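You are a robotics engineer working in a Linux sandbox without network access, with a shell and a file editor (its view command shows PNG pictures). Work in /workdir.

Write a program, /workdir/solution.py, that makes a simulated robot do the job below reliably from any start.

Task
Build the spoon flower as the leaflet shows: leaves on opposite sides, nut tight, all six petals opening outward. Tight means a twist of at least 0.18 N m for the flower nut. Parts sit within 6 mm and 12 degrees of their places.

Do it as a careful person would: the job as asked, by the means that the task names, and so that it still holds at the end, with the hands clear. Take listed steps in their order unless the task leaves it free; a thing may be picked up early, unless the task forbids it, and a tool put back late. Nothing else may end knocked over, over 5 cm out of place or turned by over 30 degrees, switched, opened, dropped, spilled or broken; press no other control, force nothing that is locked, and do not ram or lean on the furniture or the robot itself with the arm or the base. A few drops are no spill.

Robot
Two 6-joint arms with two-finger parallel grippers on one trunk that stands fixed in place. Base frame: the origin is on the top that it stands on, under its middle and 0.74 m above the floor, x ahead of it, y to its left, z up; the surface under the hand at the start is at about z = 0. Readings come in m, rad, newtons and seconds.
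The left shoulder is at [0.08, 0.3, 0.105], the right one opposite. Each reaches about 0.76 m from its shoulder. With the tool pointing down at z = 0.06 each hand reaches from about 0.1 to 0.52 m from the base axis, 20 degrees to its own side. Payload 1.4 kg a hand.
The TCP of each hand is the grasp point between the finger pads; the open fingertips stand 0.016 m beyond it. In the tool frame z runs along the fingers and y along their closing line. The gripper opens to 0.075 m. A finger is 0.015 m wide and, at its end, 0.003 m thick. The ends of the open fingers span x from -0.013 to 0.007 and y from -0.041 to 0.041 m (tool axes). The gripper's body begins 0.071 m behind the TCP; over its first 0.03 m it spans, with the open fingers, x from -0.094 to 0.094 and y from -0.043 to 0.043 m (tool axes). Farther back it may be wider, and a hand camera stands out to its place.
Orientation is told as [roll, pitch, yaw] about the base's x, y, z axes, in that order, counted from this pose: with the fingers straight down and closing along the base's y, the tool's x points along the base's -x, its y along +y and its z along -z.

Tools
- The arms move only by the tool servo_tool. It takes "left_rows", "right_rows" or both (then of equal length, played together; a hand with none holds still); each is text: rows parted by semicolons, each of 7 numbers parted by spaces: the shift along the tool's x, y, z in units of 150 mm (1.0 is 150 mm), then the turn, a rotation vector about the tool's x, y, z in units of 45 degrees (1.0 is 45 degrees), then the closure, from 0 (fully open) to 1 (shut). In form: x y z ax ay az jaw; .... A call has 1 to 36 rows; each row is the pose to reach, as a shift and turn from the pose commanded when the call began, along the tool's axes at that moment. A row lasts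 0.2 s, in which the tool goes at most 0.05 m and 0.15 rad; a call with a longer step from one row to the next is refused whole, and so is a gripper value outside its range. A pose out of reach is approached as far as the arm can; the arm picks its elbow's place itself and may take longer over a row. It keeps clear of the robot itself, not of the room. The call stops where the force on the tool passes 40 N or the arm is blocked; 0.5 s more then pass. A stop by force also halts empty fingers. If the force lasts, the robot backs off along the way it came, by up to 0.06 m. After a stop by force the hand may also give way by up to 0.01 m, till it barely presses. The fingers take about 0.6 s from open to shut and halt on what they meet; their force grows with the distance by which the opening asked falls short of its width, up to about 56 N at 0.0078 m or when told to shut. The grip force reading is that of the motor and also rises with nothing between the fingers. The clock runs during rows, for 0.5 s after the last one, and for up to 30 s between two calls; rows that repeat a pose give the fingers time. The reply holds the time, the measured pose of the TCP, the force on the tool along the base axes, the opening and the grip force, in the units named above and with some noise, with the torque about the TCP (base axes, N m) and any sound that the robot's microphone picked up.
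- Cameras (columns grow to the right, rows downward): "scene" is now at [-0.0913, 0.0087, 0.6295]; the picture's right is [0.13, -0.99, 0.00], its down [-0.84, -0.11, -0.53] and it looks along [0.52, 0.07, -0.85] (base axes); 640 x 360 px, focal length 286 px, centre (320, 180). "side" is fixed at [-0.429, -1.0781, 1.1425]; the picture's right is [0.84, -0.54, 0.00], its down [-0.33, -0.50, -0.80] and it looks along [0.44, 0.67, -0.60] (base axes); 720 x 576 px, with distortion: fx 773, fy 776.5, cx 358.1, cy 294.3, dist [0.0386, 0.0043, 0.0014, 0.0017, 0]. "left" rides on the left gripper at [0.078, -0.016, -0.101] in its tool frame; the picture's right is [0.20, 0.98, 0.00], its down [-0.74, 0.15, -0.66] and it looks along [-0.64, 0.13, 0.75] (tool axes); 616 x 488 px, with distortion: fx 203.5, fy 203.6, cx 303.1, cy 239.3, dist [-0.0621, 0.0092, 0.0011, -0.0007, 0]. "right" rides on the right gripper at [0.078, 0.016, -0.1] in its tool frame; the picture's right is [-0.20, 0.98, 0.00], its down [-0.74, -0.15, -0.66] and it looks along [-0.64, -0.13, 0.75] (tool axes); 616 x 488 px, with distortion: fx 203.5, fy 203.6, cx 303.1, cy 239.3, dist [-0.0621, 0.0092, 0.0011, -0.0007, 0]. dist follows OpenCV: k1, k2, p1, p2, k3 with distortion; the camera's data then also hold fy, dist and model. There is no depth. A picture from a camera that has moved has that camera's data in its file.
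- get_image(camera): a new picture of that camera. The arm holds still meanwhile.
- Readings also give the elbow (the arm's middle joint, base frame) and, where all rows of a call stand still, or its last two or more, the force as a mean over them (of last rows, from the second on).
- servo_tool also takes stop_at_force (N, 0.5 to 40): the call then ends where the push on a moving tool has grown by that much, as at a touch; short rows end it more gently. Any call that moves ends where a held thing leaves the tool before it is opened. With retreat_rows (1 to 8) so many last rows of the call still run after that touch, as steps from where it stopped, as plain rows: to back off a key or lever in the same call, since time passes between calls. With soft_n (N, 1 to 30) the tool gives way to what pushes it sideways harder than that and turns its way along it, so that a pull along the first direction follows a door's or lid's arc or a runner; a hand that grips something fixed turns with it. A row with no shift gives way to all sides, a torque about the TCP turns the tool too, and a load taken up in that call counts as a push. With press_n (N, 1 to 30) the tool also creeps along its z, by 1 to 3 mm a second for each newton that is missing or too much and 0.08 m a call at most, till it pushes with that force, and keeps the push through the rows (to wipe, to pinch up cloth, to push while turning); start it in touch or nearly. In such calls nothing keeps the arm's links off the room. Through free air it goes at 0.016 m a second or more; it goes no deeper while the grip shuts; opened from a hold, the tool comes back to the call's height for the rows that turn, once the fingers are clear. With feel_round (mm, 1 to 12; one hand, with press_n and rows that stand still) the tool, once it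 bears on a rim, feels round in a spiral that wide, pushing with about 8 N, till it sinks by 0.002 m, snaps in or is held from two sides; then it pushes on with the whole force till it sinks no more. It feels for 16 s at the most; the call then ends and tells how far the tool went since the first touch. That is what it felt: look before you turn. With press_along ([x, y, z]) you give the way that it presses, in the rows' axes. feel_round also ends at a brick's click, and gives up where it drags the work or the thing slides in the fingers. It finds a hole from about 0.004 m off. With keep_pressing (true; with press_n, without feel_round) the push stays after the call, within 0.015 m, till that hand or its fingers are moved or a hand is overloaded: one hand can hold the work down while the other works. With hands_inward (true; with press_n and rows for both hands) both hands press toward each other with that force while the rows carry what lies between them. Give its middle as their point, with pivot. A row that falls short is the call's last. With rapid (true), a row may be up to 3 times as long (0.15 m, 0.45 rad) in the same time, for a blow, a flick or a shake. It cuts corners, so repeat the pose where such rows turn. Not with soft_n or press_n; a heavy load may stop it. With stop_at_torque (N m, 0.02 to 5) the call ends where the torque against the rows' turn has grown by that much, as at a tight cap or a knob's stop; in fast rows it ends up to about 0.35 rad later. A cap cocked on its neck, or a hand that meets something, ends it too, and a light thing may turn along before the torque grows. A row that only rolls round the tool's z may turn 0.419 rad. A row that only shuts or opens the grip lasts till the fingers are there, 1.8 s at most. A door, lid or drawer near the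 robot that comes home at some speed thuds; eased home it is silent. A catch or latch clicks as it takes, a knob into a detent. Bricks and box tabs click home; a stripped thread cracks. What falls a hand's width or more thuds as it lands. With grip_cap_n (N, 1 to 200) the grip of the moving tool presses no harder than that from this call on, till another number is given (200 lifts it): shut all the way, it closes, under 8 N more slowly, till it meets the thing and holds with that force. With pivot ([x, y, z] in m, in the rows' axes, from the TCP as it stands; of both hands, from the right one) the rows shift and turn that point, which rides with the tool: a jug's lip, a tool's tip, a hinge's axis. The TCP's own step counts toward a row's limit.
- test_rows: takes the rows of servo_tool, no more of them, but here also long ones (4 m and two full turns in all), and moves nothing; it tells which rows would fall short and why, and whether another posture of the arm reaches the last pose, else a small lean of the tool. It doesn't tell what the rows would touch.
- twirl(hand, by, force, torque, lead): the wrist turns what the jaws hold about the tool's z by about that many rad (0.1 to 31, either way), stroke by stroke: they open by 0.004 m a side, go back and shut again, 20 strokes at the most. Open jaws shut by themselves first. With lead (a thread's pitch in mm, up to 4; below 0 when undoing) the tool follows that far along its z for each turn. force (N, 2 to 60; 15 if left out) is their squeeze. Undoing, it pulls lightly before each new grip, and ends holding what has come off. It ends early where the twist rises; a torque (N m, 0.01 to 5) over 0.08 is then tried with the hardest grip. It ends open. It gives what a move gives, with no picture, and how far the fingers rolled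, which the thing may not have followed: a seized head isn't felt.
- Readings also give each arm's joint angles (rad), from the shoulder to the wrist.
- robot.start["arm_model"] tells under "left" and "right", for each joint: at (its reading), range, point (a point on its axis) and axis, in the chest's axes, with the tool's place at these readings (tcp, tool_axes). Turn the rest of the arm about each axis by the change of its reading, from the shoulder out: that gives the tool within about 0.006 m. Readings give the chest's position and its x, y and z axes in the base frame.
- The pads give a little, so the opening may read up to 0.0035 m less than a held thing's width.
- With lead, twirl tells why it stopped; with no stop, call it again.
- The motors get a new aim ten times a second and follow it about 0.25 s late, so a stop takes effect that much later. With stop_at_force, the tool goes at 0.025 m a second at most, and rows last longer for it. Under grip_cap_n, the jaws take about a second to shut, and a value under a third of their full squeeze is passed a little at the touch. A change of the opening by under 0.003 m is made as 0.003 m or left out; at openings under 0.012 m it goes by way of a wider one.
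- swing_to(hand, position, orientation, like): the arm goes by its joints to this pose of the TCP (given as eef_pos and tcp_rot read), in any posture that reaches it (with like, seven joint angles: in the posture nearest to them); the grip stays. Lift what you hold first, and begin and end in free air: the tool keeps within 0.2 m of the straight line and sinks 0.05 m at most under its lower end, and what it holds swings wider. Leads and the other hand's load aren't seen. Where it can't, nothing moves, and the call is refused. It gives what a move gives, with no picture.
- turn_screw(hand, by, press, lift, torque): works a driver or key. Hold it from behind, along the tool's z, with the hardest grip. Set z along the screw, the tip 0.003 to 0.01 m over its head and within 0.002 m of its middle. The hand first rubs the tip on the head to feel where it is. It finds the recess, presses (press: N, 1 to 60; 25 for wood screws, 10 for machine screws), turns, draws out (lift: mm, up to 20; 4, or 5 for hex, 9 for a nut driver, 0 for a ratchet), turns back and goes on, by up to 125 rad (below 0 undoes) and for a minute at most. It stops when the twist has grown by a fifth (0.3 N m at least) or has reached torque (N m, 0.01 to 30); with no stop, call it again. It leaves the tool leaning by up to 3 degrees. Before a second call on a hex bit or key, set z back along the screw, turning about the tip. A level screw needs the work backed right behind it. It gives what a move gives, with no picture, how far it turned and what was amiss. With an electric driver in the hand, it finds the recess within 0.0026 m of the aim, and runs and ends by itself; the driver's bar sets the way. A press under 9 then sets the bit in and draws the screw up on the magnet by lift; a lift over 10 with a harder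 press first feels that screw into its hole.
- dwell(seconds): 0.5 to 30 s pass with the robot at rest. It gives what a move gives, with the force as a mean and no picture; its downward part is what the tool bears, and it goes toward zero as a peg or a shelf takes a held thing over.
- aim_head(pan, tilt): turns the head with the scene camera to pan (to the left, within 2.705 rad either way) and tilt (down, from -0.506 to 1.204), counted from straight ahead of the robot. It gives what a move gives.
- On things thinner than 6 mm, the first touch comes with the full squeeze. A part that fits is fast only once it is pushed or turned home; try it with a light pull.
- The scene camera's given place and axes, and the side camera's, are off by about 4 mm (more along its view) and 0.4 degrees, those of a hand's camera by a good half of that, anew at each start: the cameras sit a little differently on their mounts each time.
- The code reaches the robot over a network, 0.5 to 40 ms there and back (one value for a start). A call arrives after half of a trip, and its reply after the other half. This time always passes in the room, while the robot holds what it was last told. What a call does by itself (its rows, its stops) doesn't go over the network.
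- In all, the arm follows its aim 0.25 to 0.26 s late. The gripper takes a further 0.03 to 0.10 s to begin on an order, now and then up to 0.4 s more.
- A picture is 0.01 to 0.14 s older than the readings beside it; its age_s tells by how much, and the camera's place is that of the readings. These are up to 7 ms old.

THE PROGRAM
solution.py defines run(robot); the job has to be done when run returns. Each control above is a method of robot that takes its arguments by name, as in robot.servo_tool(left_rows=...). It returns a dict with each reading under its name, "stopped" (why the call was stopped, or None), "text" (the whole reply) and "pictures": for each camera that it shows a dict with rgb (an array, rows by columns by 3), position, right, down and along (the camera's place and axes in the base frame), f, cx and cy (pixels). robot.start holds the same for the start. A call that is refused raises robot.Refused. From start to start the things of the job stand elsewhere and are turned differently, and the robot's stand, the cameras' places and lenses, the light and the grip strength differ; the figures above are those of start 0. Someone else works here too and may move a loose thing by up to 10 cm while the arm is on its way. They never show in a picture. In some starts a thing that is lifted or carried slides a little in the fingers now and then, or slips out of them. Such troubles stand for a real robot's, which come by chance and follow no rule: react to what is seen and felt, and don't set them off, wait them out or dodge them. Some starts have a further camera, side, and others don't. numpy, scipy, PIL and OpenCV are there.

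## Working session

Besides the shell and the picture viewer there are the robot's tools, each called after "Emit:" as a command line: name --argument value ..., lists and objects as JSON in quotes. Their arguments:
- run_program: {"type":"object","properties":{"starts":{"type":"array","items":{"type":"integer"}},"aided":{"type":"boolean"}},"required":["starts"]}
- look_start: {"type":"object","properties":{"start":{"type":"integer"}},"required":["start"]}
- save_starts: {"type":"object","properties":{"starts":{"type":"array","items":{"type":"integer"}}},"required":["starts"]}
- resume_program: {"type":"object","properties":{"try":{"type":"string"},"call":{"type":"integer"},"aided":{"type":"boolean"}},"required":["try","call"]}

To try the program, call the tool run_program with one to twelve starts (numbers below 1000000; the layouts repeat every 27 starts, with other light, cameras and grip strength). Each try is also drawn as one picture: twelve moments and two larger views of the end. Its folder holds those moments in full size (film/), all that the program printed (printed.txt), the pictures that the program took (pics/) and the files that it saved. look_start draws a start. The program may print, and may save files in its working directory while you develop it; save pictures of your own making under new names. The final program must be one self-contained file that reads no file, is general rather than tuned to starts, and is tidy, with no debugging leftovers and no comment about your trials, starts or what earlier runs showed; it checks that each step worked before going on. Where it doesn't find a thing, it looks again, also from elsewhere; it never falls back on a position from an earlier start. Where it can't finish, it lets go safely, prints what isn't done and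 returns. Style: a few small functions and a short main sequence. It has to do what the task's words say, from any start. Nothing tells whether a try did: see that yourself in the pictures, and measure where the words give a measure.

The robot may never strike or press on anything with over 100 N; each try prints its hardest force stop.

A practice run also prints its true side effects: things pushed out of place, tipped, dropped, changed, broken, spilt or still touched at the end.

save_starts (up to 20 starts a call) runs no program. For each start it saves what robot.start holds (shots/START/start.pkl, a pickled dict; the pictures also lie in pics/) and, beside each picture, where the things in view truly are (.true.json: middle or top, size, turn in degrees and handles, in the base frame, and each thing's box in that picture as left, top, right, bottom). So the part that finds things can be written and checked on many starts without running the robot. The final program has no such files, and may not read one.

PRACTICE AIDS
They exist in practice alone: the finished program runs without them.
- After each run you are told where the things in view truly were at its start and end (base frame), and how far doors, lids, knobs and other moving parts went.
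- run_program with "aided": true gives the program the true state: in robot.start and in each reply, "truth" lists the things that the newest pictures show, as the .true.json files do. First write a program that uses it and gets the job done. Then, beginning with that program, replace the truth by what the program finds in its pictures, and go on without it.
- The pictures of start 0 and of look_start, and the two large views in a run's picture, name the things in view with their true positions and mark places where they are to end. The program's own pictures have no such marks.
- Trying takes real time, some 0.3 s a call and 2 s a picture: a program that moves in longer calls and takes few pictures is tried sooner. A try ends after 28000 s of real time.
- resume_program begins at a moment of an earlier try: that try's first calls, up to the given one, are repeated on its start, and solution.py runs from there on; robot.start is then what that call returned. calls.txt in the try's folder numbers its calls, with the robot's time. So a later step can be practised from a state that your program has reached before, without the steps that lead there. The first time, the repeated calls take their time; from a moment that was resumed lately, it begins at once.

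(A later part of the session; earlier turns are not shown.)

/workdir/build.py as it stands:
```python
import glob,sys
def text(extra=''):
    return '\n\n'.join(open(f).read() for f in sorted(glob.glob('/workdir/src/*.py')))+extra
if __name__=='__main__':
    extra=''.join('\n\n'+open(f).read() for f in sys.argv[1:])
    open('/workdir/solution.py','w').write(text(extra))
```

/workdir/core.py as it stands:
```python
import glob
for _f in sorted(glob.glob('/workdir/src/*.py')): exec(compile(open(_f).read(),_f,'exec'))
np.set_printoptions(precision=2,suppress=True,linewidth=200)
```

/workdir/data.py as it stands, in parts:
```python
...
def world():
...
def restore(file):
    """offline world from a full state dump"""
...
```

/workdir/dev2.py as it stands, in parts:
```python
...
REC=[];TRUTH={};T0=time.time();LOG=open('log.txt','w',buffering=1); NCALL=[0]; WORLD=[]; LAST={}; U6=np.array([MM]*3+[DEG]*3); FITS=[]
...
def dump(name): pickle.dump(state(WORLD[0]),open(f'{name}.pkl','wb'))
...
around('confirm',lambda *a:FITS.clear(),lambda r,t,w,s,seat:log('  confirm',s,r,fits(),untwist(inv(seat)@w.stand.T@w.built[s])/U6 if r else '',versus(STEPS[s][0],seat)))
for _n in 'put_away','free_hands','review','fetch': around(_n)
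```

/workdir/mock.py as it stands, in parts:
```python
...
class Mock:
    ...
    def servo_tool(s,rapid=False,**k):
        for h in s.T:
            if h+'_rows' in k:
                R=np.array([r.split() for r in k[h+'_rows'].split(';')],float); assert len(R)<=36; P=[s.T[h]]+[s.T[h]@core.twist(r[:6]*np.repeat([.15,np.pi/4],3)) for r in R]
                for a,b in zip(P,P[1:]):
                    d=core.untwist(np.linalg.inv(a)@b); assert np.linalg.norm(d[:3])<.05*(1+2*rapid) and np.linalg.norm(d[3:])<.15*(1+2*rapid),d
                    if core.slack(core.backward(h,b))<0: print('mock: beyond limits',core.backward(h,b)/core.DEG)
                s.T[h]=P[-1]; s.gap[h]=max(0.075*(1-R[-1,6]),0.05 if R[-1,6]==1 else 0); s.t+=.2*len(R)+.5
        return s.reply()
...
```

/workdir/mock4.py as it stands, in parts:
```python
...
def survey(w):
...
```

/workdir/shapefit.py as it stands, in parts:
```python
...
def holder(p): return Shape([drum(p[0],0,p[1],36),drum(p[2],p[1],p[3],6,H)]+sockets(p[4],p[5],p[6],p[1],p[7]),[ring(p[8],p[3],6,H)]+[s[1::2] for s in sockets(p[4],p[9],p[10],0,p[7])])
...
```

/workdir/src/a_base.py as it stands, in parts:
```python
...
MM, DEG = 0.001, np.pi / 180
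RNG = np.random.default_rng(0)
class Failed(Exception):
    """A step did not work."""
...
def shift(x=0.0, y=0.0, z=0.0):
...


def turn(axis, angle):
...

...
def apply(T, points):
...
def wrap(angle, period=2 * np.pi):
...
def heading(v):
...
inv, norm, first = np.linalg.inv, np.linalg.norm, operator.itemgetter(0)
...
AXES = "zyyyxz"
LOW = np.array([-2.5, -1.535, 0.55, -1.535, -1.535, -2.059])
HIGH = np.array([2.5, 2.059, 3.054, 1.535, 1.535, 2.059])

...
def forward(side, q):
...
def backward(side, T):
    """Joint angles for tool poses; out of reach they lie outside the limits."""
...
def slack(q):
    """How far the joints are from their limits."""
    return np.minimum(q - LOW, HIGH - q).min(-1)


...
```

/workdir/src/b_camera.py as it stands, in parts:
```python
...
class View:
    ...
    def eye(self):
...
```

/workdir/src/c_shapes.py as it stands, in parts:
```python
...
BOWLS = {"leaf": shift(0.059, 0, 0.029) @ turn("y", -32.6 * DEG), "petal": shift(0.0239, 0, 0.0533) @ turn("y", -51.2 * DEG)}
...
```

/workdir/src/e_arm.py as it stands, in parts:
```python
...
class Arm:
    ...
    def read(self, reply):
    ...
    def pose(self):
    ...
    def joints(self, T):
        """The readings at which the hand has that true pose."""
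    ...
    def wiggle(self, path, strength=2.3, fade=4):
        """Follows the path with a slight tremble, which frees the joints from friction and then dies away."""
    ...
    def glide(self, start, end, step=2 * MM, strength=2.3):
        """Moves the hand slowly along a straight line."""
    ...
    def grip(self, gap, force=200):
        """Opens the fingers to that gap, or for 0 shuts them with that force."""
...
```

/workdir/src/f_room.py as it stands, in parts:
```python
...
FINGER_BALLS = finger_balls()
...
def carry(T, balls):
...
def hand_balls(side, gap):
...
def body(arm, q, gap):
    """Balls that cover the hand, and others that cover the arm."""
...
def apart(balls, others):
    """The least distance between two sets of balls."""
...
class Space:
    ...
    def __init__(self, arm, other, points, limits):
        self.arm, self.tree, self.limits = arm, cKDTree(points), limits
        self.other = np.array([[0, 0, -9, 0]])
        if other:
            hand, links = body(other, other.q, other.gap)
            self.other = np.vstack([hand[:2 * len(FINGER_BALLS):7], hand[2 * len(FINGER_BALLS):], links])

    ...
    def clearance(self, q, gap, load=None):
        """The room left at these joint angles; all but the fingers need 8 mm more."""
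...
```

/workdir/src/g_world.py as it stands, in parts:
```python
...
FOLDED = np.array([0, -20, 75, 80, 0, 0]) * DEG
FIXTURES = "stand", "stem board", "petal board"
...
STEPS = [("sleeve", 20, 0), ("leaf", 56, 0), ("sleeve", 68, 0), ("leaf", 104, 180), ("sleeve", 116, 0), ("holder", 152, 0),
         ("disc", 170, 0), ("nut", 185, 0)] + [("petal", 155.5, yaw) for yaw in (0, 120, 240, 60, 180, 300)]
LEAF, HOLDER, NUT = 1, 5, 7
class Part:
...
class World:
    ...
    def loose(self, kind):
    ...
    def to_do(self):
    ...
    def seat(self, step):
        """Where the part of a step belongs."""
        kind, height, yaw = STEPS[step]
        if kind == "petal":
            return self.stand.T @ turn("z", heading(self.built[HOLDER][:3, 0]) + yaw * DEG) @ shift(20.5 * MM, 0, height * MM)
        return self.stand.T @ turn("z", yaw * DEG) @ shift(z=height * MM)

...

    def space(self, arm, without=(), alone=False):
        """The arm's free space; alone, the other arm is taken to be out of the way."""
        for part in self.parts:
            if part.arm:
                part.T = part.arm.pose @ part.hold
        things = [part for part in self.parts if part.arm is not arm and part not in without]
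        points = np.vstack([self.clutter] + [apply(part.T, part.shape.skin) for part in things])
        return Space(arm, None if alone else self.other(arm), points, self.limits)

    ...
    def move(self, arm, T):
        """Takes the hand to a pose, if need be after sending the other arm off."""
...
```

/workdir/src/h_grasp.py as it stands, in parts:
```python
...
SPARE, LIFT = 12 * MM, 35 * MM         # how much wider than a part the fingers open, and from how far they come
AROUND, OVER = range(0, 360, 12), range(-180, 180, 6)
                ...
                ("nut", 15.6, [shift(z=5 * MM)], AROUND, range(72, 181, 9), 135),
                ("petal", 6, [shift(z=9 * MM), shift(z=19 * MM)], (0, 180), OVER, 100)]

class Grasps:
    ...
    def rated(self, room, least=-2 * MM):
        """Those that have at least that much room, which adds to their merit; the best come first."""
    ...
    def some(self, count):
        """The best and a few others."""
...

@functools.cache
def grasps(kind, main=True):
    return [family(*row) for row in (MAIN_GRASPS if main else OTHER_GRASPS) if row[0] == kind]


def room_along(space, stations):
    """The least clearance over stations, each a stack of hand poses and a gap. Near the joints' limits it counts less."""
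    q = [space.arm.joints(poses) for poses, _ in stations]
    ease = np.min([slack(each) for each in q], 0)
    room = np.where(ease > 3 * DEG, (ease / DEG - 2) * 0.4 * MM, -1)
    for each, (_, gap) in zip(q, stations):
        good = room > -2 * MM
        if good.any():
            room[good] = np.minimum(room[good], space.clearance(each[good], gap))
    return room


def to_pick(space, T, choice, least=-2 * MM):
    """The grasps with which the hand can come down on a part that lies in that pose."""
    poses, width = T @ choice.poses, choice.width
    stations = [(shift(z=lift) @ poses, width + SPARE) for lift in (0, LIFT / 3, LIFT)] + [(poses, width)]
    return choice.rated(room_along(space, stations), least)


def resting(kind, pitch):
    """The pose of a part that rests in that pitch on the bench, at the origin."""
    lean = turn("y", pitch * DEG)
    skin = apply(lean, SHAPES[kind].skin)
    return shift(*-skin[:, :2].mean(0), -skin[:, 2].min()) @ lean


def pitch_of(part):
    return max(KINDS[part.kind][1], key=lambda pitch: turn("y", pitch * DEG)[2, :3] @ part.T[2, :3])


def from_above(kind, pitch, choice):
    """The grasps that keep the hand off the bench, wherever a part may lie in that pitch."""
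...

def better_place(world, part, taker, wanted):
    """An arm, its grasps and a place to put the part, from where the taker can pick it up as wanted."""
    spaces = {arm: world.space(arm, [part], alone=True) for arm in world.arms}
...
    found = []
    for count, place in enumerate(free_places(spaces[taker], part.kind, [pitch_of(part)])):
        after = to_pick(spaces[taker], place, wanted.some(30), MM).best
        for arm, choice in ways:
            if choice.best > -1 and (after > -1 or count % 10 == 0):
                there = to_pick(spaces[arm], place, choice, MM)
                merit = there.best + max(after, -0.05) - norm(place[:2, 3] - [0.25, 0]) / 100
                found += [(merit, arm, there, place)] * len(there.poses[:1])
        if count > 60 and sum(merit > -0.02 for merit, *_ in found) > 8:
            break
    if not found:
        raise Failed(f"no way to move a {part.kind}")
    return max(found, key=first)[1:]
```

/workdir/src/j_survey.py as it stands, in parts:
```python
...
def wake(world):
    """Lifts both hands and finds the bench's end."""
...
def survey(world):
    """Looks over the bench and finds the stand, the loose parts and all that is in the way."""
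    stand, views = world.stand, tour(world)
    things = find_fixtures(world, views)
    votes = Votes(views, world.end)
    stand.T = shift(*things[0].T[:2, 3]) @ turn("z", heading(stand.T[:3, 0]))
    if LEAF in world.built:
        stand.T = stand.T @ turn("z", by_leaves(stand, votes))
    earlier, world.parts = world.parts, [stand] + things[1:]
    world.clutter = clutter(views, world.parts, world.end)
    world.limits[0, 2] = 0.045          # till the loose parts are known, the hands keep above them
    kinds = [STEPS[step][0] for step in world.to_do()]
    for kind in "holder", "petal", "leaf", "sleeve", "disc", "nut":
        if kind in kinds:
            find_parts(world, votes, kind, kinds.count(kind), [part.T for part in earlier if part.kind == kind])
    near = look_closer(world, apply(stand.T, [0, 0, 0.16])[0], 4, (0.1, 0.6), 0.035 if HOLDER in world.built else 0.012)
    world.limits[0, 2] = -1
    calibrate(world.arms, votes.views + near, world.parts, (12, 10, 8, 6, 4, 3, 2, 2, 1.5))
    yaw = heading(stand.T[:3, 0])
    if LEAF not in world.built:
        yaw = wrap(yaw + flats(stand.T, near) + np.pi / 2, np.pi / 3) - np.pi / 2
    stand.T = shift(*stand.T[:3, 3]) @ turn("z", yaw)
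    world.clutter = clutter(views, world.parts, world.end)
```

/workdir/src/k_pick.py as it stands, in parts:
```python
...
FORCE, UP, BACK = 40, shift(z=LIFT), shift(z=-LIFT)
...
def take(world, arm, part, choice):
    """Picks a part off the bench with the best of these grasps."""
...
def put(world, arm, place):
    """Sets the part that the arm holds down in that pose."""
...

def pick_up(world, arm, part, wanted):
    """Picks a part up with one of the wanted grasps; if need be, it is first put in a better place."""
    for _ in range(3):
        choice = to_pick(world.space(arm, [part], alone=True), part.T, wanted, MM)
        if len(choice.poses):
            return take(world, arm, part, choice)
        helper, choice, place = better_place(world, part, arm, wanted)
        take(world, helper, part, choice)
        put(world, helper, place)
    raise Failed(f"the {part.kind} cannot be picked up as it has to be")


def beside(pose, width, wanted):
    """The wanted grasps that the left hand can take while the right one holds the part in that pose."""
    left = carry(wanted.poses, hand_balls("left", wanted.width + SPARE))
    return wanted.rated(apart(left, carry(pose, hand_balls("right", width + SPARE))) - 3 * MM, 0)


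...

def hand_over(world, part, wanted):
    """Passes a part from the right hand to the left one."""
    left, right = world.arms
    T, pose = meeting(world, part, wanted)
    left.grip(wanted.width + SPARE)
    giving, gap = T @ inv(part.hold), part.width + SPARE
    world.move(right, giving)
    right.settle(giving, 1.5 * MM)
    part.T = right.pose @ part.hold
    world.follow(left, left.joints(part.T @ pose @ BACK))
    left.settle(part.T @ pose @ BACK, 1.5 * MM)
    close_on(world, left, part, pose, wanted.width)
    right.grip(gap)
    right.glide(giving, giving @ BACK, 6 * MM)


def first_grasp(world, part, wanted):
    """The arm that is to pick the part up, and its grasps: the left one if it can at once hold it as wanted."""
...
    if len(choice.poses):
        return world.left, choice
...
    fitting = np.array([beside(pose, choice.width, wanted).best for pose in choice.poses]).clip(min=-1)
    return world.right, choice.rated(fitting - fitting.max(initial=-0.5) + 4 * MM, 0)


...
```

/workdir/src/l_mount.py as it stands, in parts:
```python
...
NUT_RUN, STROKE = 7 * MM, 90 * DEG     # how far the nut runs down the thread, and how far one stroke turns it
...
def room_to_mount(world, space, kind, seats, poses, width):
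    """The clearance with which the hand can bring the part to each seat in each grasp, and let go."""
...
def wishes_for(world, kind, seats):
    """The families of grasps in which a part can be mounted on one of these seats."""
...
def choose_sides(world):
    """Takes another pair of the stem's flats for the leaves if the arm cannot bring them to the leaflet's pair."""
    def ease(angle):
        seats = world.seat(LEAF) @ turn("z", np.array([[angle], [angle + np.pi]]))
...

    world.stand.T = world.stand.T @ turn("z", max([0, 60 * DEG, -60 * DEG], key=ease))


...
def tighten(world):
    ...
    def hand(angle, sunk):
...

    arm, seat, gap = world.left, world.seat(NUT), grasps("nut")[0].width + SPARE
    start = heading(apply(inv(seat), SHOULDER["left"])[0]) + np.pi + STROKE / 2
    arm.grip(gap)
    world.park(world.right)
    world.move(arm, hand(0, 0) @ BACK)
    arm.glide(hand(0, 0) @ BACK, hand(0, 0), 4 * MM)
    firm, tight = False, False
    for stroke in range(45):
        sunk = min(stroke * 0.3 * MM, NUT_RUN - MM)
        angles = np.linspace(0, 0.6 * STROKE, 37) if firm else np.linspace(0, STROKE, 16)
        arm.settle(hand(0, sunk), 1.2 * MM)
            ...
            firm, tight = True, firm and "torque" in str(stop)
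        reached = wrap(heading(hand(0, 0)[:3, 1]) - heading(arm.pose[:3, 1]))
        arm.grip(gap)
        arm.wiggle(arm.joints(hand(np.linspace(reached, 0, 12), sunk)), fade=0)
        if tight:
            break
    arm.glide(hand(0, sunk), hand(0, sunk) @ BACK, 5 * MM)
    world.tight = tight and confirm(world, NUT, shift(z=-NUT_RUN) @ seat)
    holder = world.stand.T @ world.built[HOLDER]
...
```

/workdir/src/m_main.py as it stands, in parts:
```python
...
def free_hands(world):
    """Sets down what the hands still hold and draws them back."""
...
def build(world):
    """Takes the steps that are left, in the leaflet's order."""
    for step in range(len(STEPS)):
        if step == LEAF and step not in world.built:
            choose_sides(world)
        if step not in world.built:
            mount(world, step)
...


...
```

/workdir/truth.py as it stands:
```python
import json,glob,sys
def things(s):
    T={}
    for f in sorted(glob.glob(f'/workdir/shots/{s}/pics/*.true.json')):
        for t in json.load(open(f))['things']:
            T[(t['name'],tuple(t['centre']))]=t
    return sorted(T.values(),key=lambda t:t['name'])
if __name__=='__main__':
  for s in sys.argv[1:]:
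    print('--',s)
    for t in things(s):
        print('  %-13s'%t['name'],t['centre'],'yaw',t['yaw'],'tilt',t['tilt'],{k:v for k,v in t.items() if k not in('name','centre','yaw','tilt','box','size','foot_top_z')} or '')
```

```bash
cd /workdir; python3 - <<'E'
import pstats
pstats.Stats('/tmp/m2/prof').sort_stats('cumtime').print_stats(32)
E
cat > t3.py <<'E'
from data import *
w=restore('/tmp/m2/mount11.pkl'); W=wishes_for(w,'petal',w.seat(11)[None]); print([(len(c.poses),c.width,c.best) for c in W],heading(w.seat(11)[:3,0])/DEG)
for p in w.loose('petal'):
    sp={a:w.space(a,[p],alone=True) for a in w.arms}
    print(p.middle,pitch_of(p),heading(p.T[:3,0])/DEG,[[to_pick(sp[a],p.T,grasps('petal',m)[0]).best for m in(True,False)] for a in w.arms])
    for c in W:
        a,ch=first_grasp(w,p,c); print('  ',a.side,len(ch.poses),to_pick(sp[a],p.T,ch,MM).best)
E
OMP_NUM_THREADS=1 python3 t3.py
```

```text
Sun Dec 27 20:39:14 2026    /tmp/m2/prof

         80905449 function calls (80897870 primitive calls) in 301.385 seconds

   Ordered by: cumulative time
   List reduced from 507 to 32 due to restriction <32>

   ncalls  tottime  percall  cumtime  percall filename:lineno(function)
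        1    0.000    0.000  301.416  301.416 {built-in method builtins.exec}
        1    0.000    0.000  301.416  301.416 <string>:1(<module>)
        1    0.000    0.000  301.416  301.416 /workdir/solution.py:1722(run)
        1    0.000    0.000  300.856  300.856 /workdir/solution.py:1710(build)
   158/16    0.003    0.000  300.694   18.793 /workdir/solution.py:1772(h)
       12    0.001    0.000  293.565   24.464 /workdir/solution.py:1630(mount)
    12766    0.995    0.000  244.773    0.019 /workdir/solution.py:683(clearance)
      116    0.004    0.000  194.169    1.674 /workdir/solution.py:819(follow)
    40356  191.283    0.005  192.727    0.005 /workdir/solution.py:678(free)
      116    0.402    0.003  190.405    1.641 /workdir/solution.py:710(route)
     7811    0.358    0.000  187.458    0.024 /workdir/solution.py:699(advance)
       12    0.001    0.000  140.759   11.730 /workdir/solution.py:1446(fetch)
       61    0.001    0.000  134.316    2.202 /workdir/solution.py:832(move)
       12    0.000    0.000  123.708   10.309 /workdir/solution.py:1381(pick_up)
        5    0.000    0.000   71.554   14.311 /workdir/solution.py:1368(put)
       13    0.001    0.000   59.067    4.544 /workdir/solution.py:1610(confirm)
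     1583    0.109    0.000   52.772    0.033 /workdir/solution.py:905(room_along)
       11    0.001    0.000   45.533    4.139 /workdir/solution.py:1571(enter)
       13    0.002    0.000   44.995    3.461 /workdir/solution.py:1220(look_closer)
       93    0.002    0.000   42.707    0.459 /workdir/solution.py:825(make_room)
       33    0.003    0.000   42.373    1.284 /workdir/solution.py:1546(measure)
       32    0.001    0.000   33.039    1.032 /workdir/solution.py:841(park)
    36021    2.862    0.000   32.652    0.001 /workdir/solution.py:134(sag)
    35653    0.280    0.000   32.652    0.001 /workdir/solution.py:547(offsets)
    28752    0.130    0.000   30.347    0.001 /workdir/solution.py:550(true)
     1535    0.030    0.000   30.259    0.020 /workdir/solution.py:917(to_pick)
        6    0.019    0.003   25.734    4.289 /workdir/solution.py:952(better_place)
       16    0.001    0.000   25.034    1.565 /workdir/solution.py:1356(take)
       11    0.003    0.000   23.106    2.101 /workdir/solution.py:1591(lower)
    13292    0.163    0.000   20.075    0.002 /workdir/solution.py:654(body)
       18    0.001    0.000   19.494    1.083 /workdir/solution.py:1506(wishes_for)


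[(9, 0.036000000000000004, np.float64(0.0017449458155451587))] -46.00000000000001
[0.46 0.13 0.  ] 58 -21.014668237653606 [[np.float64(-inf), np.float64(-inf)], [np.float64(-inf), np.float64(-inf)]]
   left 4 -inf
[0.17 0.34 0.  ] 58 14.279579171527779 [[np.float64(-0.0026899307460433192), np.float64(-inf)], [np.float64(-inf), np.float64(-inf)]]
   left 4 -inf
```

```bash
cd /workdir; cat > t3.py <<'E'
from data import *
w=restore('/tmp/m2/mount11.pkl'); sp=w.space(w.left); P=sp.tree.data; print(len(P),len(w.clutter))
q=np.linspace(w.left.q,FOLDED+[-0.3,0.5,0,0,0,0],48); hand,links=body(w.left,q,0.03); print(hand.shape,links.shape)
f,b=np.split(hand,[80],1)
def T(name,fn):
    t=time.time()
    for _ in range(10): r=fn()
    print(name,round((time.time()-t)*100,1),'ms'); return r
for kw in {},dict(balanced_tree=False,compact_nodes=False),dict(balanced_tree=False),dict(balanced_tree=False,leafsize=32):
    tr=T('build '+str(kw),lambda:cKDTree(P,**kw))
    for ub,eps in (0.09,0),(None,0),(None,0.1),(None,0.3):
        r=T(f'  {ub} {eps}',lambda:[tr.query(x[...,:3],eps=eps,distance_upper_bound=ub or x[...,3].max()+0.024)[0] for x in (f,b,links)])
T('body',lambda:body(w.left,q,0.03)); T('clear',lambda:sp.clearance(q,0.03)); T('clear12',lambda:sp.clearance(q[:12],0.03));T('space',lambda:w.space(w.left))
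p=w.loose('petal')[1]; c=grasps('petal')[0]; sp=w.space(w.left,[p],alone=True); ch=to_pick(sp,p.T,c,-0.01); print(p.T[:3,3],p.middle)
for g in ch.poses[:6]:
    H=p.T@g; print(H[:3,2],[ (round(slack(w.left.joints(shift(z=z)@H))/DEG),round(float(sp.clearance(w.left.joints(shift(z=z)@H),0.048))/MM,1)) for z in (0,0.012,0.035)],w.left.joints(H)/DEG)
E
OMP_NUM_THREADS=1 python3 t3.py
```

```text
75773 29234
(48, 99, 4) (48, 16, 4)
build {} 18.5 ms
  0.09 0 79.7 ms
  None 0 4.7 ms
  None 0.1 3.7 ms
  None 0.3 2.4 ms
build {'balanced_tree': False, 'compact_nodes': False} 8.4 ms
  0.09 0 3.2 ms
  None 0 0.7 ms
  None 0.1 0.7 ms
  None 0.3 0.6 ms
build {'balanced_tree': False} 11.4 ms
  0.09 0 111.2 ms
  None 0 11.8 ms
  None 0.1 9.6 ms
  None 0.3 6.7 ms
build {'balanced_tree': False, 'leafsize': 32} 11.2 ms
  0.09 0 94.3 ms
  None 0 10.5 ms
  None 0.1 8.2 ms
  None 0.3 5.6 ms
body 1.1 ms
clear 90.0 ms
clear12 15.2 ms
space 21.5 ms
[0.13 0.33 0.  ] [0.17 0.34 0.  ]
[-0.48 -0.16 -0.86] [(17, 0.5), (14, 3.8), (9, 3.3)] [ 18.14  18.47 122.85  70.83   0.22  -0.61]
[-0.42 -0.14 -0.9 ] [(19, 1.0), (17, 2.1), (11, 0.2)] [ 18.23  14.38 125.28  68.47   0.31  -0.52]
[-0.54 -0.18 -0.83] [(15, -1.4), (12, 5.9), (7, 5.9)] [ 18.05  22.49 120.46  73.22   0.13  -0.69]
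[-0.36 -0.13 -0.92] [(22, -3.7), (19, -0.8), (13, -2.4)] [ 18.33  10.22 127.74  66.14   0.42  -0.42]
[-0.59 -0.19 -0.78] [(12, -6.0), (10, 2.7), (5, 3.1)] [ 17.97  26.44 118.12  75.63   0.05  -0.78]
[-0.3  -0.11 -0.95] [(24, -10.0), (21, -7.5), (15, -4.4)] [ 18.45   5.98 130.24  63.86   0.53  -0.32]
```

```bash
cd /workdir; python3 - <<'E'
def sub(f,a,b):
    s=open(f).read(); assert a in s,(f,a); open(f,'w').write(s.replace(a,b))
sub('src/f_room.py','arm, cKDTree(points), limits','arm, cKDTree(points, balanced_tree=False, compact_nodes=False), limits')
f='src/g_world.py'
sub(f,'''            return self.stand.T @ turn("z", heading(self.built[HOLDER][:3, 0]) + yaw * DEG) @ shift(20.5 * MM, 0, height * MM)
''','''            holder = self.built.get(HOLDER, np.eye(4))
            return self.stand.T @ turn("z", heading(holder[:3, 0]) + yaw * DEG) @ shift(20.5 * MM, 0, height * MM)
''')
sub(f,'''    def space(self, arm, without=(), alone=False):
        """The arm's free space; alone, the other arm is taken to be out of the way."""''','''    def space(self, arm, without=(), alone=False, later=False):
        """The arm's free space. Alone, the other arm is taken to be out of the way; later, the flower to be finished."""''')
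sub(f,'''        points = np.vstack([self.clutter] + [apply(part.T, part.shape.skin) for part in things])
''','''        things += [Part(STEPS[step][0], self.seat(step)) for step in self.to_do() if later]
        points = np.vstack([self.clutter] + [apply(part.T, part.shape.skin) for part in things])
''')
f='src/h_grasp.py'
sub(f,'''def better_place(world, part, taker, wanted):
    """An arm, its grasps and a place to put the part, from where the taker can pick it up as wanted."""
    spaces = {arm: world.space(arm, [part], alone=True) for arm in world.arms}
    ways = [(arm, to_pick(spaces[arm], part.T, grasps(part.kind, main)[0]).some(30)) for arm in world.arms for main in (True, False)]
    found = []
''','''def ways_to_move(world, part, later=False):
    """Each arm with the grasps in which it can pick the part up."""
    spaces = [world.space(arm, [part], alone=True, later=later) for arm in world.arms]
    return [(space.arm, to_pick(space, part.T, grasps(part.kind, main)[0]).some(30)) for space in spaces for main in (True, False)]


def ease(world, part, later=False):
    return max(choice.best for _, choice in ways_to_move(world, part, later))


def better_place(world, part, taker, wanted):
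    """An arm, its grasps and a place to put the part, from where the taker can pick it up as wanted."""
    spaces = {arm: world.space(arm, [part], alone=True, later=True) for arm in world.arms}
    ways, found = ways_to_move(world, part), []
''')
sub(f,'there = to_pick(spaces[arm], place, choice, MM)','there = to_pick(spaces[arm], place, choice)')
f='src/k_pick.py'
sub(f,'''def pick_up(world''','''def relocate(world, part, taker, wanted):
    helper, choice, place = better_place(world, part, taker, wanted)
    take(world, helper, part, choice)
    put(world, helper, place)


def pick_up(world''')
sub(f,'''        helper, choice, place = better_place(world, part, arm, wanted)
        take(world, helper, part, choice)
        put(world, helper, place)
''','''        relocate(world, part, arm, wanted)
''')
sub(f,'''        spaces = {arm: world.space(arm, [part], alone=True) for arm in world.arms}
        movable = max(to_pick(space, part.T, grasps(kind)[0]).best for space in spaces.values())
''','''        spaces, movable = {arm: world.space(arm, [part], alone=True) for arm in world.arms}, ease(world, part)
''')
f='src/l_mount.py'
sub(f,'''    def ease(angle):''','''    def merit(angle):''')
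sub(f,'key=ease','key=merit')
sub(f,'''    world.move(arm, hand(0, 0) @ BACK)
    arm.glide(hand(0, 0) @ BACK, hand(0, 0), 4 * MM)
    firm, tight = False, False
    for stroke in range(45):
        sunk = min(stroke * 0.3 * MM, NUT_RUN - MM)
''','''    world.move(arm, hand(STROKE / 2, 0) @ BACK)
    arm.glide(hand(STROKE / 2, 0) @ BACK, hand(STROKE / 2, 0), 4 * MM)
    firm, tight = False, False
    for stroke in range(45):
        sunk = min(stroke * 0.3 * MM, NUT_RUN - MM)
        swing(0)
''')
sub(f,'''        reached = wrap(heading(hand(0, 0)[:3, 1]) - heading(arm.pose[:3, 1]))
        arm.grip(gap)
        arm.wiggle(arm.joints(hand(np.linspace(reached, 0, 12), sunk)), fade=0)
        if tight:
            break
    arm.glide(hand(0, sunk), hand(0, sunk) @ BACK, 5 * MM)
''','''        arm.grip(gap)
        if tight:
            break
    swing(STROKE / 2)
    arm.glide(hand(STROKE / 2, sunk), hand(STROKE / 2, sunk) @ BACK, 5 * MM)
''')
sub(f,'''    arm, seat, gap = world.left, world.seat(NUT)''','''    def swing(angle):
        reached = wrap(heading(hand(0, 0)[:3, 1]) - heading(arm.pose[:3, 1]))
        arm.wiggle(arm.joints(hand(np.linspace(reached, angle, 12), sunk)), fade=0)

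    arm, seat, gap = world.left, world.seat(NUT)''')
f='src/m_main.py'
sub(f,'''    for step in range(len(STEPS)):
        if step == LEAF and step not in world.built:
            choose_sides(world)
''','''    if LEAF not in world.built:
        choose_sides(world)
    for part in world.parts[len(FIXTURES):]:
        if ease(world, part, later=True) < min(ease(world, part) - MM, -2 * MM):    # the flower would shut it off
            relocate(world, part, world.left, grasps(part.kind)[0])
    for step in range(len(STEPS)):
''')
sub('mock.py',"print('mock: beyond limits',core.backward(h,b)/core.DEG)","print('mock: beyond limits',h,core.backward(h,b)/core.DEG,[f.name for f in __import__('traceback').extract_stack()][-9:-1]) if core.slack(core.backward(h,a))>=0 else 0")
E
python3 build.py dev2.py; (cd /tmp/m; OMP_NUM_THREADS=1 timeout 560 python3 /workdir/mock4.py 039_start17 2>&1 | tail -20 ) & (cd /tmp/m2; OMP_NUM_THREADS=1 timeout 560 python3 /workdir/mock4.py 039_start3 2>&1 | tail -20 ); wait; for d in m m2; do cut -c1-110 /tmp/$d/log.txt | grep -v -e measure -e closed -e confirm -e closer -e lowered -e mounted | sed -n '1,4p;/TIGHTEN/,$p'; done
```

```text
mock: beyond limits right [-132.98  -10.26   43.11  -68.19   43.88 -153.86] ['enter', 'h', 'measure', 'follow', 'travel', 'send', 'g', 'servo']
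Trouble: there is no petal that can be taken.
second survey
calls 704 sim 1876.100000000007 real 134.64141273498535
Trouble: no way to move a petal.
second survey
calls 731 sim 1907.0000000000068 real 160.49562406539917
    5 c8 v1 MOUNT 0 sleeve
    7 c8 v1   take left sleeve [ 367.82 -153.89   29.36] tilt 45 rel 45 merit 11.6
    7 c20 v2   enter [-40.44  -0.05  88.63  49.34  -4.14  -2.3 ]
   12 c57 v10 MOUNT 1 leaf
   76 c448 v78 TIGHTEN
   77 c476 v78 STOP servo_tool torque {'left_finger_force': 0, 'left_contact_force': [0, 0, 0], 'left_wrist_to
   77 c482 v78 STOP servo_tool torque {'left_finger_force': 0, 'left_contact_force': [0, 0, 0], 'left_wrist_to
   83 c502 v82   tight 7
   83 c502 v82 MOUNT 8 petal
   84 c502 v82   take right petal [171.81 174.33   3.87] tilt 43 rel 102 merit 11.8
   85 c513 v83   hand over
   86 c513 v83    meeting [265.25  11.49 124.37] rel 59 1
   86 c532 v84   enter [-17.97 -12.11 107.15  32.22  23.54 -29.74]
   92 c570 v95 MOUNT 9 petal
   94 c570 v95   take right petal [150.19  35.97   3.82] tilt 2 rel 60 merit 10.0
   95 c582 v96   hand over
   95 c582 v96    meeting [260.24  54.27 165.34] rel 99 0
  102 c602 v97   enter [-23.37 -14.86 151.6  -62.62  58.51  25.95]
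  109 c645 v108 MOUNT 10 petal
  111 c645 v108   better place left 1
  111 c645 v108   take left petal [415.6  144.64   8.52] tilt 35 rel 102 merit -0.3
  111 c655 v109   put left [165.94  -6.21  -0.34]
  114 c665 v109   take left petal [178.34 -47.13   2.43] tilt 2 rel 60 merit 10.6
  114 c677 v110   enter [-37.06  -3.23 100.62  25.46   8.07   6.7 ]
  122 c715 v121 MOUNT 11 petal
  123 c715 v121   take right petal [262.9   89.95   3.75] tilt 41 rel 18 merit 7.8
  125 c727 v122   hand over
  125 c727 v122    meeting [ 313.41 -164.41  100.34] rel 48 1
  131 c748 v123   enter [-62.1   -5.33  99.9   59.   -38.9   75.9 ]
  138 c786 v134 MOUNT 12 petal
  141 c786 v134   better place left 3
  141 c786 v134   take left petal [288.14 293.86   9.78] tilt 7 rel 44 merit 3.7
  142 c798 v135   put left [172.39  38.23  -0.34]
  142 c807 v135   take right petal [132.78  54.48   2.43] tilt 38 rel 96 merit 11.7
  143 c821 v136   hand over
  143 c821 v136    meeting [303.02  77.25 161.16] rel 76 0
  148 c843 v137   enter [-67.33   3.62 103.02  15.18 -59.53  16.56]
  156 c876 v148 MOUNT 13 petal
  160 c876 v148 FAILED in better_place no way to move a petal ['better_place'] []
    4 c8 v1   better place left 3
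    4 c8 v1   take left petal [461.7  129.52   4.1 ] tilt 44 rel 102 merit 7.8
    4 c18 v2   put left [208.17 -86.97  -0.34]
    8 c25 v2 MOUNT 0 sleeve
   66 c457 v78 TIGHTEN
   66 c485 v78 STOP servo_tool torque {'left_finger_force': 0, 'left_contact_force': [0, 0, 0], 'left_wrist_to
   66 c491 v78 STOP servo_tool torque {'left_finger_force': 0, 'left_contact_force': [0, 0, 0], 'left_wrist_to
   71 c510 v82   tight 5
   71 c510 v82 MOUNT 8 petal
   72 c510 v82   take right petal [182.91  65.07   4.39] tilt 44 rel 102 merit 11.8
   73 c522 v83   hand over
   74 c522 v83    meeting [431.97 -32.05 217.15] rel 76 0
   75 c542 v84   enter [-64.85  -8.55 114.87  11.66 -56.75  13.35]
   83 c575 v95 MOUNT 9 petal
   84 c575 v95   take left petal [157.78 -31.65   4.21] tilt 2 rel 60 merit 11.3
   85 c588 v96   enter [-45.21  -0.47  93.51  46.49 -47.22 -42.97]
   90 c625 v107 MOUNT 10 petal
   91 c625 v107   take right petal [ 175.8  -114.98    2.43] tilt 2 rel 60 merit 10.0
   92 c638 v108   hand over
   92 c638 v108    meeting [299.06 -44.09  87.26] rel 39 1
   93 c657 v109   enter [-35.35 -22.96 105.81  59.67   7.45  95.48]
  113 c699 v119 MOUNT 11 petal
  115 c699 v119   better place left 1
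  115 c699 v119   take left petal [494.68 382.54   5.18] tilt 24 rel 36 merit 4.8
  115 c710 v120   put left [209.4  -53.65  -0.34]
  119 c719 v120   take left petal [169.29 -68.58   2.43] tilt 2 rel 60 merit 8.3
  120 c733 v121   enter [-29.35 -11.17 107.24  25.71  15.22   5.63]
  124 c767 v132 MOUNT 12 petal
  127 c767 v132   better place left 2
  127 c767 v132   take left petal [174.22 339.11   4.76] tilt 26 rel 32 merit -9.3
  127 c780 v133   put left [117.88  61.42  -0.34]
  128 c786 v133   take right petal [131.43 102.06   2.43] tilt 26 rel 84 merit 11.2
  128 c798 v134   hand over
  129 c798 v134    meeting [ 249.64 -141.42  214.84] rel 55 1
  129 c813 v135   enter [ -6.41 -10.12 101.27  44.75  35.48 -23.05]
  134 c847 v146 MOUNT 13 petal
  135 c847 v146 FAILED in fetch there is no petal that can be taken ['fetch'] []
```

```bash
cd /workdir; cat > t3.py <<'E'
from data import *
for d in 'm','m2':
  w=restore(f'/tmp/{d}/mount13.pkl'); s=w.seat(13)[None]; W=wishes_for(w,'petal',s); print([(len(c.poses),c.width,c.best) for c in W],heading(w.seat(13)[:3,0])/DEG,w.stand.T[:3,3])
  print([room_to_mount(w,w.space(w.left,alone=True),'petal',s,c.poses,c.width).max() for c in grasps('petal')])
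  for p in w.loose('petal'):
    sp={a:w.space(a,[p],alone=True) for a in w.arms}
    print(p.middle/MM,pitch_of(p),heading(p.T[:3,0])/DEG,p.T[2,:3],[[to_pick(sp[a],p.T,grasps('petal',m)[0],-0.1).best for m in(True,False)] for a in w.arms],ease(w,p),ease(w,p,True))
    for c in W:
        a,ch=first_grasp(w,p,c); print('  ',a.side,len(ch.poses),to_pick(sp[a],p.T,ch,MM).best,np.arctan2(c.poses[:,0,2],-c.poses[:,2,2])/DEG)
E
OMP_NUM_THREADS=1 python3 t3.py; python3 truth.py 17 | grep -e petal
```

```text
[(5, 0.036000000000000004, np.float64(0.0016395491901186948)), (4, 0.007, np.float64(0.002924035334413383))] 14.00000000000003 [ 0.36  0.05 -0.  ]
[np.float64(0.0017395491901186942), np.float64(0.005858144934143721)]
[488.31 117.25   8.16] 58 -79.64645435941623 [-0.92  0.04  0.4 ] [[np.float64(-0.09633342128978242), np.float64(-0.008432156773896337)], [np.float64(-0.14833187685701996), np.float64(-0.12180186670933607)]] -0.008432156773896337 -0.008432156773896337
   left 4 -inf [56. 60. 52. 48. 44.]
   right 18 -inf [-38.8 -38.8 -38.8 -38.8]
[(20, 0.036000000000000004, np.float64(0.002421476089751924)), (8, 0.007, np.float64(0.003877577955704276))] -165.99999999999997 [ 0.36  0.1  -0.  ]
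[np.float64(0.0025999442378538988), np.float64(0.013686928962960398)]
  petal board   [0.363, 0.231, 0.012] yaw -94.0 tilt 0 
  petal holder  [0.541, -0.281, 0.009] yaw 22.0 tilt 0 
  spoon petal   [0.174, 0.174, 0.003] yaw 115.0 tilt 58 
  spoon petal   [0.417, 0.144, 0.007] yaw -95.0 tilt 67 
  spoon petal   [0.265, 0.09, 0.003] yaw 157.0 tilt 58 
  spoon petal   [0.152, 0.036, 0.003] yaw -91.0 tilt 58 
  spoon petal   [0.289, 0.291, 0.011] yaw -115.0 tilt 48 
  spoon petal   [0.489, 0.117, 0.007] yaw -85.0 tilt 67 
```

```bash
cd /workdir; python3 - <<'E'
def sub(f,a,b):
    s=open(f).read(); assert a in s,(f,a); open(f,'w').write(s.replace(a,b))
sub('src/a_base.py','''    """How far the joints are from their limits."""
    return np.minimum(q - LOW, HIGH - q).min(-1)
''','''    """How far the joints are from their limits, and the wrist from the first joint's axis."""
    lean, fore, pitch = np.moveaxis(np.cumsum(q[..., 1:4], -1), -1, 0)
    radius = 0.02 + 0.264 * np.sin(lean) + 0.245 * np.sin(fore) - 0.06 * np.cos(fore) + 0.074 * np.sin(pitch)
    return np.minimum(np.minimum(q - LOW, HIGH - q).min(-1), 5 * (radius - 0.06))
''')
sub('src/a_base.py','-1.535, -1.535, -2.059])','-1.535, -1.42, -2.059])')
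sub('src/a_base.py','1.535, 1.535, 2.059])','1.535, 1.42, 2.059])')
f='src/h_grasp.py'
sub(f,'''(0, 180), OVER, 100)]''','''(0, 180), OVER, 100),
                ("petal", 39, [BOWLS["petal"] @ shift(-3 * MM)], (-25, 25, 155, 205), range(-60, 61, 6), 0)]''')
sub(f,'''    return [(space.arm, to_pick(space, part.T, grasps(part.kind, main)[0]).some(30)) for space in spaces for main in (True, False)]
''','''    return [(space.arm, to_pick(space, part.T, choice).some(30))
            for space in spaces for choice in grasps(part.kind) + grasps(part.kind, False)]
''')
sub('dev2.py',"for _n in 'put_away'","""def _put_after(r,t,w,a,place): pass
for _n in 'put_away'""")
E
cat > x1.py <<'E'
def run(robot):
    world=World(robot); wake(world)
    try:
        free_hands(world); survey(world); build(world); free_hands(world); print('done')
    except Failed as e: print('Trouble',e); dump('end')
    print(round(time.time()-T0),len(REC))
E
python3 build.py dev2.py x1.py; (cd /tmp/m; OMP_NUM_THREADS=1 timeout 560 python3 /workdir/mock4.py 039_start17 2>&1 | tail -20 ) & (cd /tmp/m2; OMP_NUM_THREADS=1 timeout 560 python3 /workdir/mock4.py 039_start5 2>&1 | tail -20 ); wait; for d in m m2; do cut -c1-110 /tmp/$d/log.txt | grep -e FAIL -e take -e MOUNT | sed -n '1,4p;/MOUNT 8/,$p'; done
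```

```text
Trouble no room to hand the petal over
78 83
calls 426 sim 1120.0999999999985 real 77.69356298446655
Trouble there is no petal that can be taken
168 147
calls 718 sim 1860.7000000000078 real 167.9472372531891
    6 c8 v1 MOUNT 0 sleeve
    7 c8 v1   take left sleeve [ 367.82 -153.89   29.36] tilt 45 rel 45 merit 11.6
   13 c57 v10 MOUNT 1 leaf
   13 c57 v10   take left leaf [457.42   1.85  12.68] tilt 16 rel 30 merit 9.7
   75 c498 v82 MOUNT 8 petal
   77 c498 v82   take right petal [171.81 174.33   3.87] tilt 43 rel 102 merit 11.8
   78 c509 v83 FAILED in meeting no room to hand the petal over ['meeting'] []
    4 c8 v1   take left petal [441.1   85.5    3.36] tilt 9 rel 62 merit -6.5
    9 c25 v2   take left sleeve [390.44   4.67  20.32] tilt 45 rel 45 merit 7.6
   12 c43 v3   take left nut [453.73  31.02  13.62] tilt 40 rel 40 merit 7.2
   14 c63 v4 MOUNT 0 sleeve
   93 c523 v83 MOUNT 8 petal
   95 c523 v83   take left petal [188.17  48.59   2.43] tilt 2 rel 56 merit 10.6
  100 c576 v95 MOUNT 9 petal
  102 c576 v95   take left petal [278.89 211.18  13.27] tilt 18 rel 40 merit 5.8
  103 c595 v96   take left petal [198.72  35.74   2.43] tilt 2 rel 60 merit 10.6
  109 c645 v108 MOUNT 10 petal
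  110 c645 v108   take right petal [259.31 278.75  13.88] tilt 49 rel 12 merit 7.5
  147 c717 v120 MOUNT 11 petal
  149 c717 v120   take left petal [100.95 109.6    3.67] tilt 4 rel 56 merit 6.3
  149 c735 v121   take left petal [ 110.01 -122.85    2.43] tilt 6 rel 52 merit 6.3
  157 c781 v133 MOUNT 12 petal
  159 c781 v133   take left petal [364.34 154.57  11.87] tilt 34 rel 23 merit -6.7
  161 c803 v134   take right petal [144.26  79.61   2.43] tilt 14 rel 72 merit 10.6
  168 c865 v147 MOUNT 13 petal
  168 c865 v147 FAILED in fetch there is no petal that can be taken ['fetch'] []
```

```bash
cd /workdir; python3 - <<'E'
f='src/k_pick.py'
s=open(f).read()
i,j=s.index('def beside'),s.index('def hand_over')
s=s[:i]+'''@functools.cache
def offers():
    """Easy poses of the right hand between the two arms."""
    q = RNG.uniform(LOW, HIGH, (400000, 6))
    poses = forward("right", q[slack(q) > 15 * DEG])
    return poses[(abs(poses[:, :3, 3] - [0.28, 0, 0.21]) < [0.17, 0.3, 0.13]).all(1)]


def beside(pose, width, wanted):
    """The wanted grasps that the left hand can take while the right one holds the part in that pose."""
    left = carry(wanted.poses, hand_balls("left", wanted.width + SPARE))
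    room = apart(left, carry(pose, hand_balls("right", width + SPARE))) - 3 * MM
    reached = (slack(backward("left", offers()[:300, None] @ inv(pose) @ wanted.poses)) > 15 * DEG).mean(0)
    return wanted.rated(np.minimum(room, (reached - 0.015) * 0.1), 0)


def meeting(world, part, wanted):
    """The pose in which the right hand is to hold the part out, and the grasp with which the left one takes it."""
    wanted = beside(inv(part.hold), part.width, wanted)
    T, which = RNG.choice(offers(), 20000) @ part.hold, RNG.integers(len(wanted.poses), size=20000)
    hands = [(world.right, T @ inv(part.hold), part.width + SPARE), (world.left, T @ wanted.poses[which], wanted.width + SPARE)]
    good = np.flatnonzero(slack(world.left.joints(hands[1][1])) > 10 * DEG)[:500]
    room, bodies = [], []
    for arm, poses, gap in hands:
        stations = [(poses[good], gap), (poses[good] @ BACK, gap)]
        room.append(room_along(world.space(arm, [part], alone=True), stations))
        balls = np.concatenate([each for poses, _ in stations for each in body(arm, arm.joints(poses), gap)], 1)
        bodies.append(balls[:, balls[0, :, 3] > 0.012])
    room = np.min(room + [apart(*bodies) - 10 * MM], 0)
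    if room.max() < 2 * MM:
        raise Failed(f"no room to hand the {part.kind} over")
    best = good[(np.minimum(room, 12 * MM) + wanted.merit[which[good]] - T[good, 2, 3] / 50 - (room < 2 * MM)).argmax()]
    return T[best], wanted.poses[which[best]]


'''+s[j:]
s=s.replace('''def first_grasp(world, part, wanted):
    """The arm that is to pick the part up, and its grasps: the left one if it can at once hold it as wanted."""
    choice = from_above(part.kind, pitch_of(part), wanted)
    if len(choice.poses):
        return world.left, choice
    choice = from_above(part.kind, pitch_of(part), grasps(part.kind, False)[0])
''','''@functools.lru_cache(8)
def first_grasp(world, kind, pitch, wanted):
    """The arm that is to pick a part up, and its grasps: the left one if it can at once hold it as wanted."""
    choice = from_above(kind, pitch, wanted)
    if len(choice.poses):
        return world.left, choice
    choice = from_above(kind, pitch, grasps(kind, False)[0])
''').replace('first_grasp(world, part, wanted)','first_grasp(world, kind, pitch_of(part), wanted)')
open(f,'w').write(s)
E
cat > t3.py <<'E'
from data import *
w=restore(f'/tmp/m/mount8.pkl'); print(len(offers()))
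for step in range(8,14):
    W=wishes_for(w,'petal',w.seat(step)[None])
    for c in W:
      for pitch in 58,-130:
        t=time.time(); a,ch=first_grasp(w,'petal',pitch,c); out=[]
        if a is w.right:
          for g in ch.poses[::max(1,len(ch.poses)//4)]:
            p=w.loose('petal')[0]; p.hold,p.width=inv(g),ch.width
            try: T,_=meeting(w,p,c); out.append(str((T[:3,3]/MM).round()))
            except Failed: out.append('FAIL')
        print(step,c.width,len(c.poses),pitch,a.side,len(ch.poses),(np.arctan2(ch.poses[:,0,2],-ch.poses[:,2,2])/DEG).round()[:8],*out,round(time.time()-t))
E
OMP_NUM_THREADS=1 python3 t3.py
```

```text
5754
8 0.036000000000000004 14 58 right 16 [78. 72. 84. 90. 42. 48. 36. 96.] [383. -99. 168.] [ 297. -128.   84.] [ 274. -139.  101.] [280. -97.  90.] 2
8 0.036000000000000004 14 -130 right 14 [-144. -150. -138. -156. -144. -138. -162. -132.] [299. -48. 125.] [ 282. -162.   79.] [238. -32. 131.] [390. -96. 259.] [ 266. -152.  122.] 2
8 0.007 5 58 right 12 [72. 84. 78. 36. 24. 42. 30. 90.] [ 184. -191.   83.] [265. -27.  93.] [220. -64.  69.] [ 302. -186.   61.] 1
8 0.007 5 -130 right 23 [-120. -114. -108. -114. -126. -120. -102. -132.] [ 431. -146.  142.] [ 361. -231.  184.] [153.  -0.  97.] [449.  18. 184.] [229. 128.  83.] 2
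9 0.036000000000000004 11 58 left 7 [ 60.  56.  52.  48.  64. 100. 104.] 0
9 0.036000000000000004 11 -130 right 19 [-114. -108. -102.  -84. -120.  -96.  -90. -138.] [272. -37. 207.] [450.  67. 167.] [240. 146. 110.] [294.  94. 246.] [396. -60. 301.] 2
10 0.007 6 58 right 17 [102.  96.  90.  84.  78.  72.  36.  42.] [387. -30. 171.] [418. -18. 177.] [ 373. -230.  170.] [ 240. -138.   74.] [ 383. -208.   89.] 2
10 0.007 6 -130 right 16 [-102. -108. -114. -120. -120. -132. -108. -126.] [ 416. -182.  120.] [300. -18. 115.] FAIL [ 191. -117.   96.] 2
11 0.036000000000000004 2 58 left 2 [56. 68.] 0
11 0.036000000000000004 2 -130 right 8 [-150. -102. -156. -168. -174.  -84. -162. -108.] [340.  46. 238.] [268. -40. 218.] [328. -98. 334.] [ 273. -112.  174.] 2
11 0.007 10 58 right 10 [30. 24. 36. 18. 60. 54. 42. 48.] [242.  29. 113.] [203. -63. 139.] [263. -78. 117.] [267. -28.  94.] [149.   6.  65.] 2
11 0.007 10 -130 right 25 [-120. -114. -126. -132. -108. -138. -102.  -96.] [ 287. -159.  135.] [161. 114. 119.] [268. -17. 133.] [281. -39. 242.] [237.  92.  85.] 2
12 0.036000000000000004 11 58 left 10 [60. 56. 64. 68. 72. 52. 76. 48.] 0
12 0.036000000000000004 11 -130 right 13 [-108. -102.  -84.  -96. -114.  -90. -120. -144.] [329. -67. 120.] [ 239. -140.   86.] [ 239. -104.  155.] [397.  32. 218.] [253.  88. 143.] 2
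12 0.007 7 58 right 18 [102.  96.  90.  84.  78.  72.  60.  66.] [212.  10. 118.] [ 357. -125.  134.] [247. -75.  93.] [232. 150.  73.] [240.  -3. 149.] 2
12 0.007 7 -130 right 13 [-102.  -96. -108.  -90. -114.  -84. -120. -126.] [ 296. -128.  112.] [382. -75. 100.] [183. -70. 105.] [273.  62. 135.] [278. 149. 131.] 2
13 0.036000000000000004 5 58 right 12 [102.  96.  90.  84.  78.  72.  60.  66.] [340. -39. 209.] [416. 117. 204.] [ 298. -133.   85.] [284. -89.  94.] 2
13 0.036000000000000004 5 -130 right 12 [-120. -114. -126. -132. -108. -138. -102. -144.] [459. -37. 211.] [457. -38. 212.] FAIL [454. -53. 198.] 2
13 0.007 11 58 right 18 [ 96. 102.  90.  84.  78.  72.  60.  66.] [278.   0. 165.] [435. -13. 262.] [ 372. -232.  171.] [ 445. -231.  149.] FAIL 2
13 0.007 11 -130 right 25 [-102.  -96. -108.  -90. -114.  -84. -120. -120.] [ 370. -142.  112.] [ 439. -152.  158.] [194. -52. 116.] [ 314. -126.  177.] [334. -42. 259.] 2
```

```bash
cd /workdir; python3 - <<'E'
def sub(f,a,b):
    s=open(f).read(); assert a in s,(f,a); open(f,'w').write(s.replace(a,b))
sub('src/k_pick.py','''    left = carry(wanted.poses, hand_balls("left", wanted.width + SPARE))
    room = apart(left, carry(pose, hand_balls("right", width + SPARE))) - 3 * MM
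''','''    left, right = hand_balls("left", wanted.width + SPARE), hand_balls("right", width + SPARE)
    for balls in left, right:
        balls[2 * len(FINGER_BALLS):, 3] += 6 * MM
    room = apart(carry(wanted.poses, left), carry(pose, right)) - 3 * MM
''')
E
python3 build.py dev2.py x1.py; cd /tmp/m; OMP_NUM_THREADS=1 timeout 560 python3 /workdir/mock4.py 039_start17 2>&1 | tail
```

```text
done
159 171
calls 798 sim 2099.9000000000083 real 159.08085560798645
```

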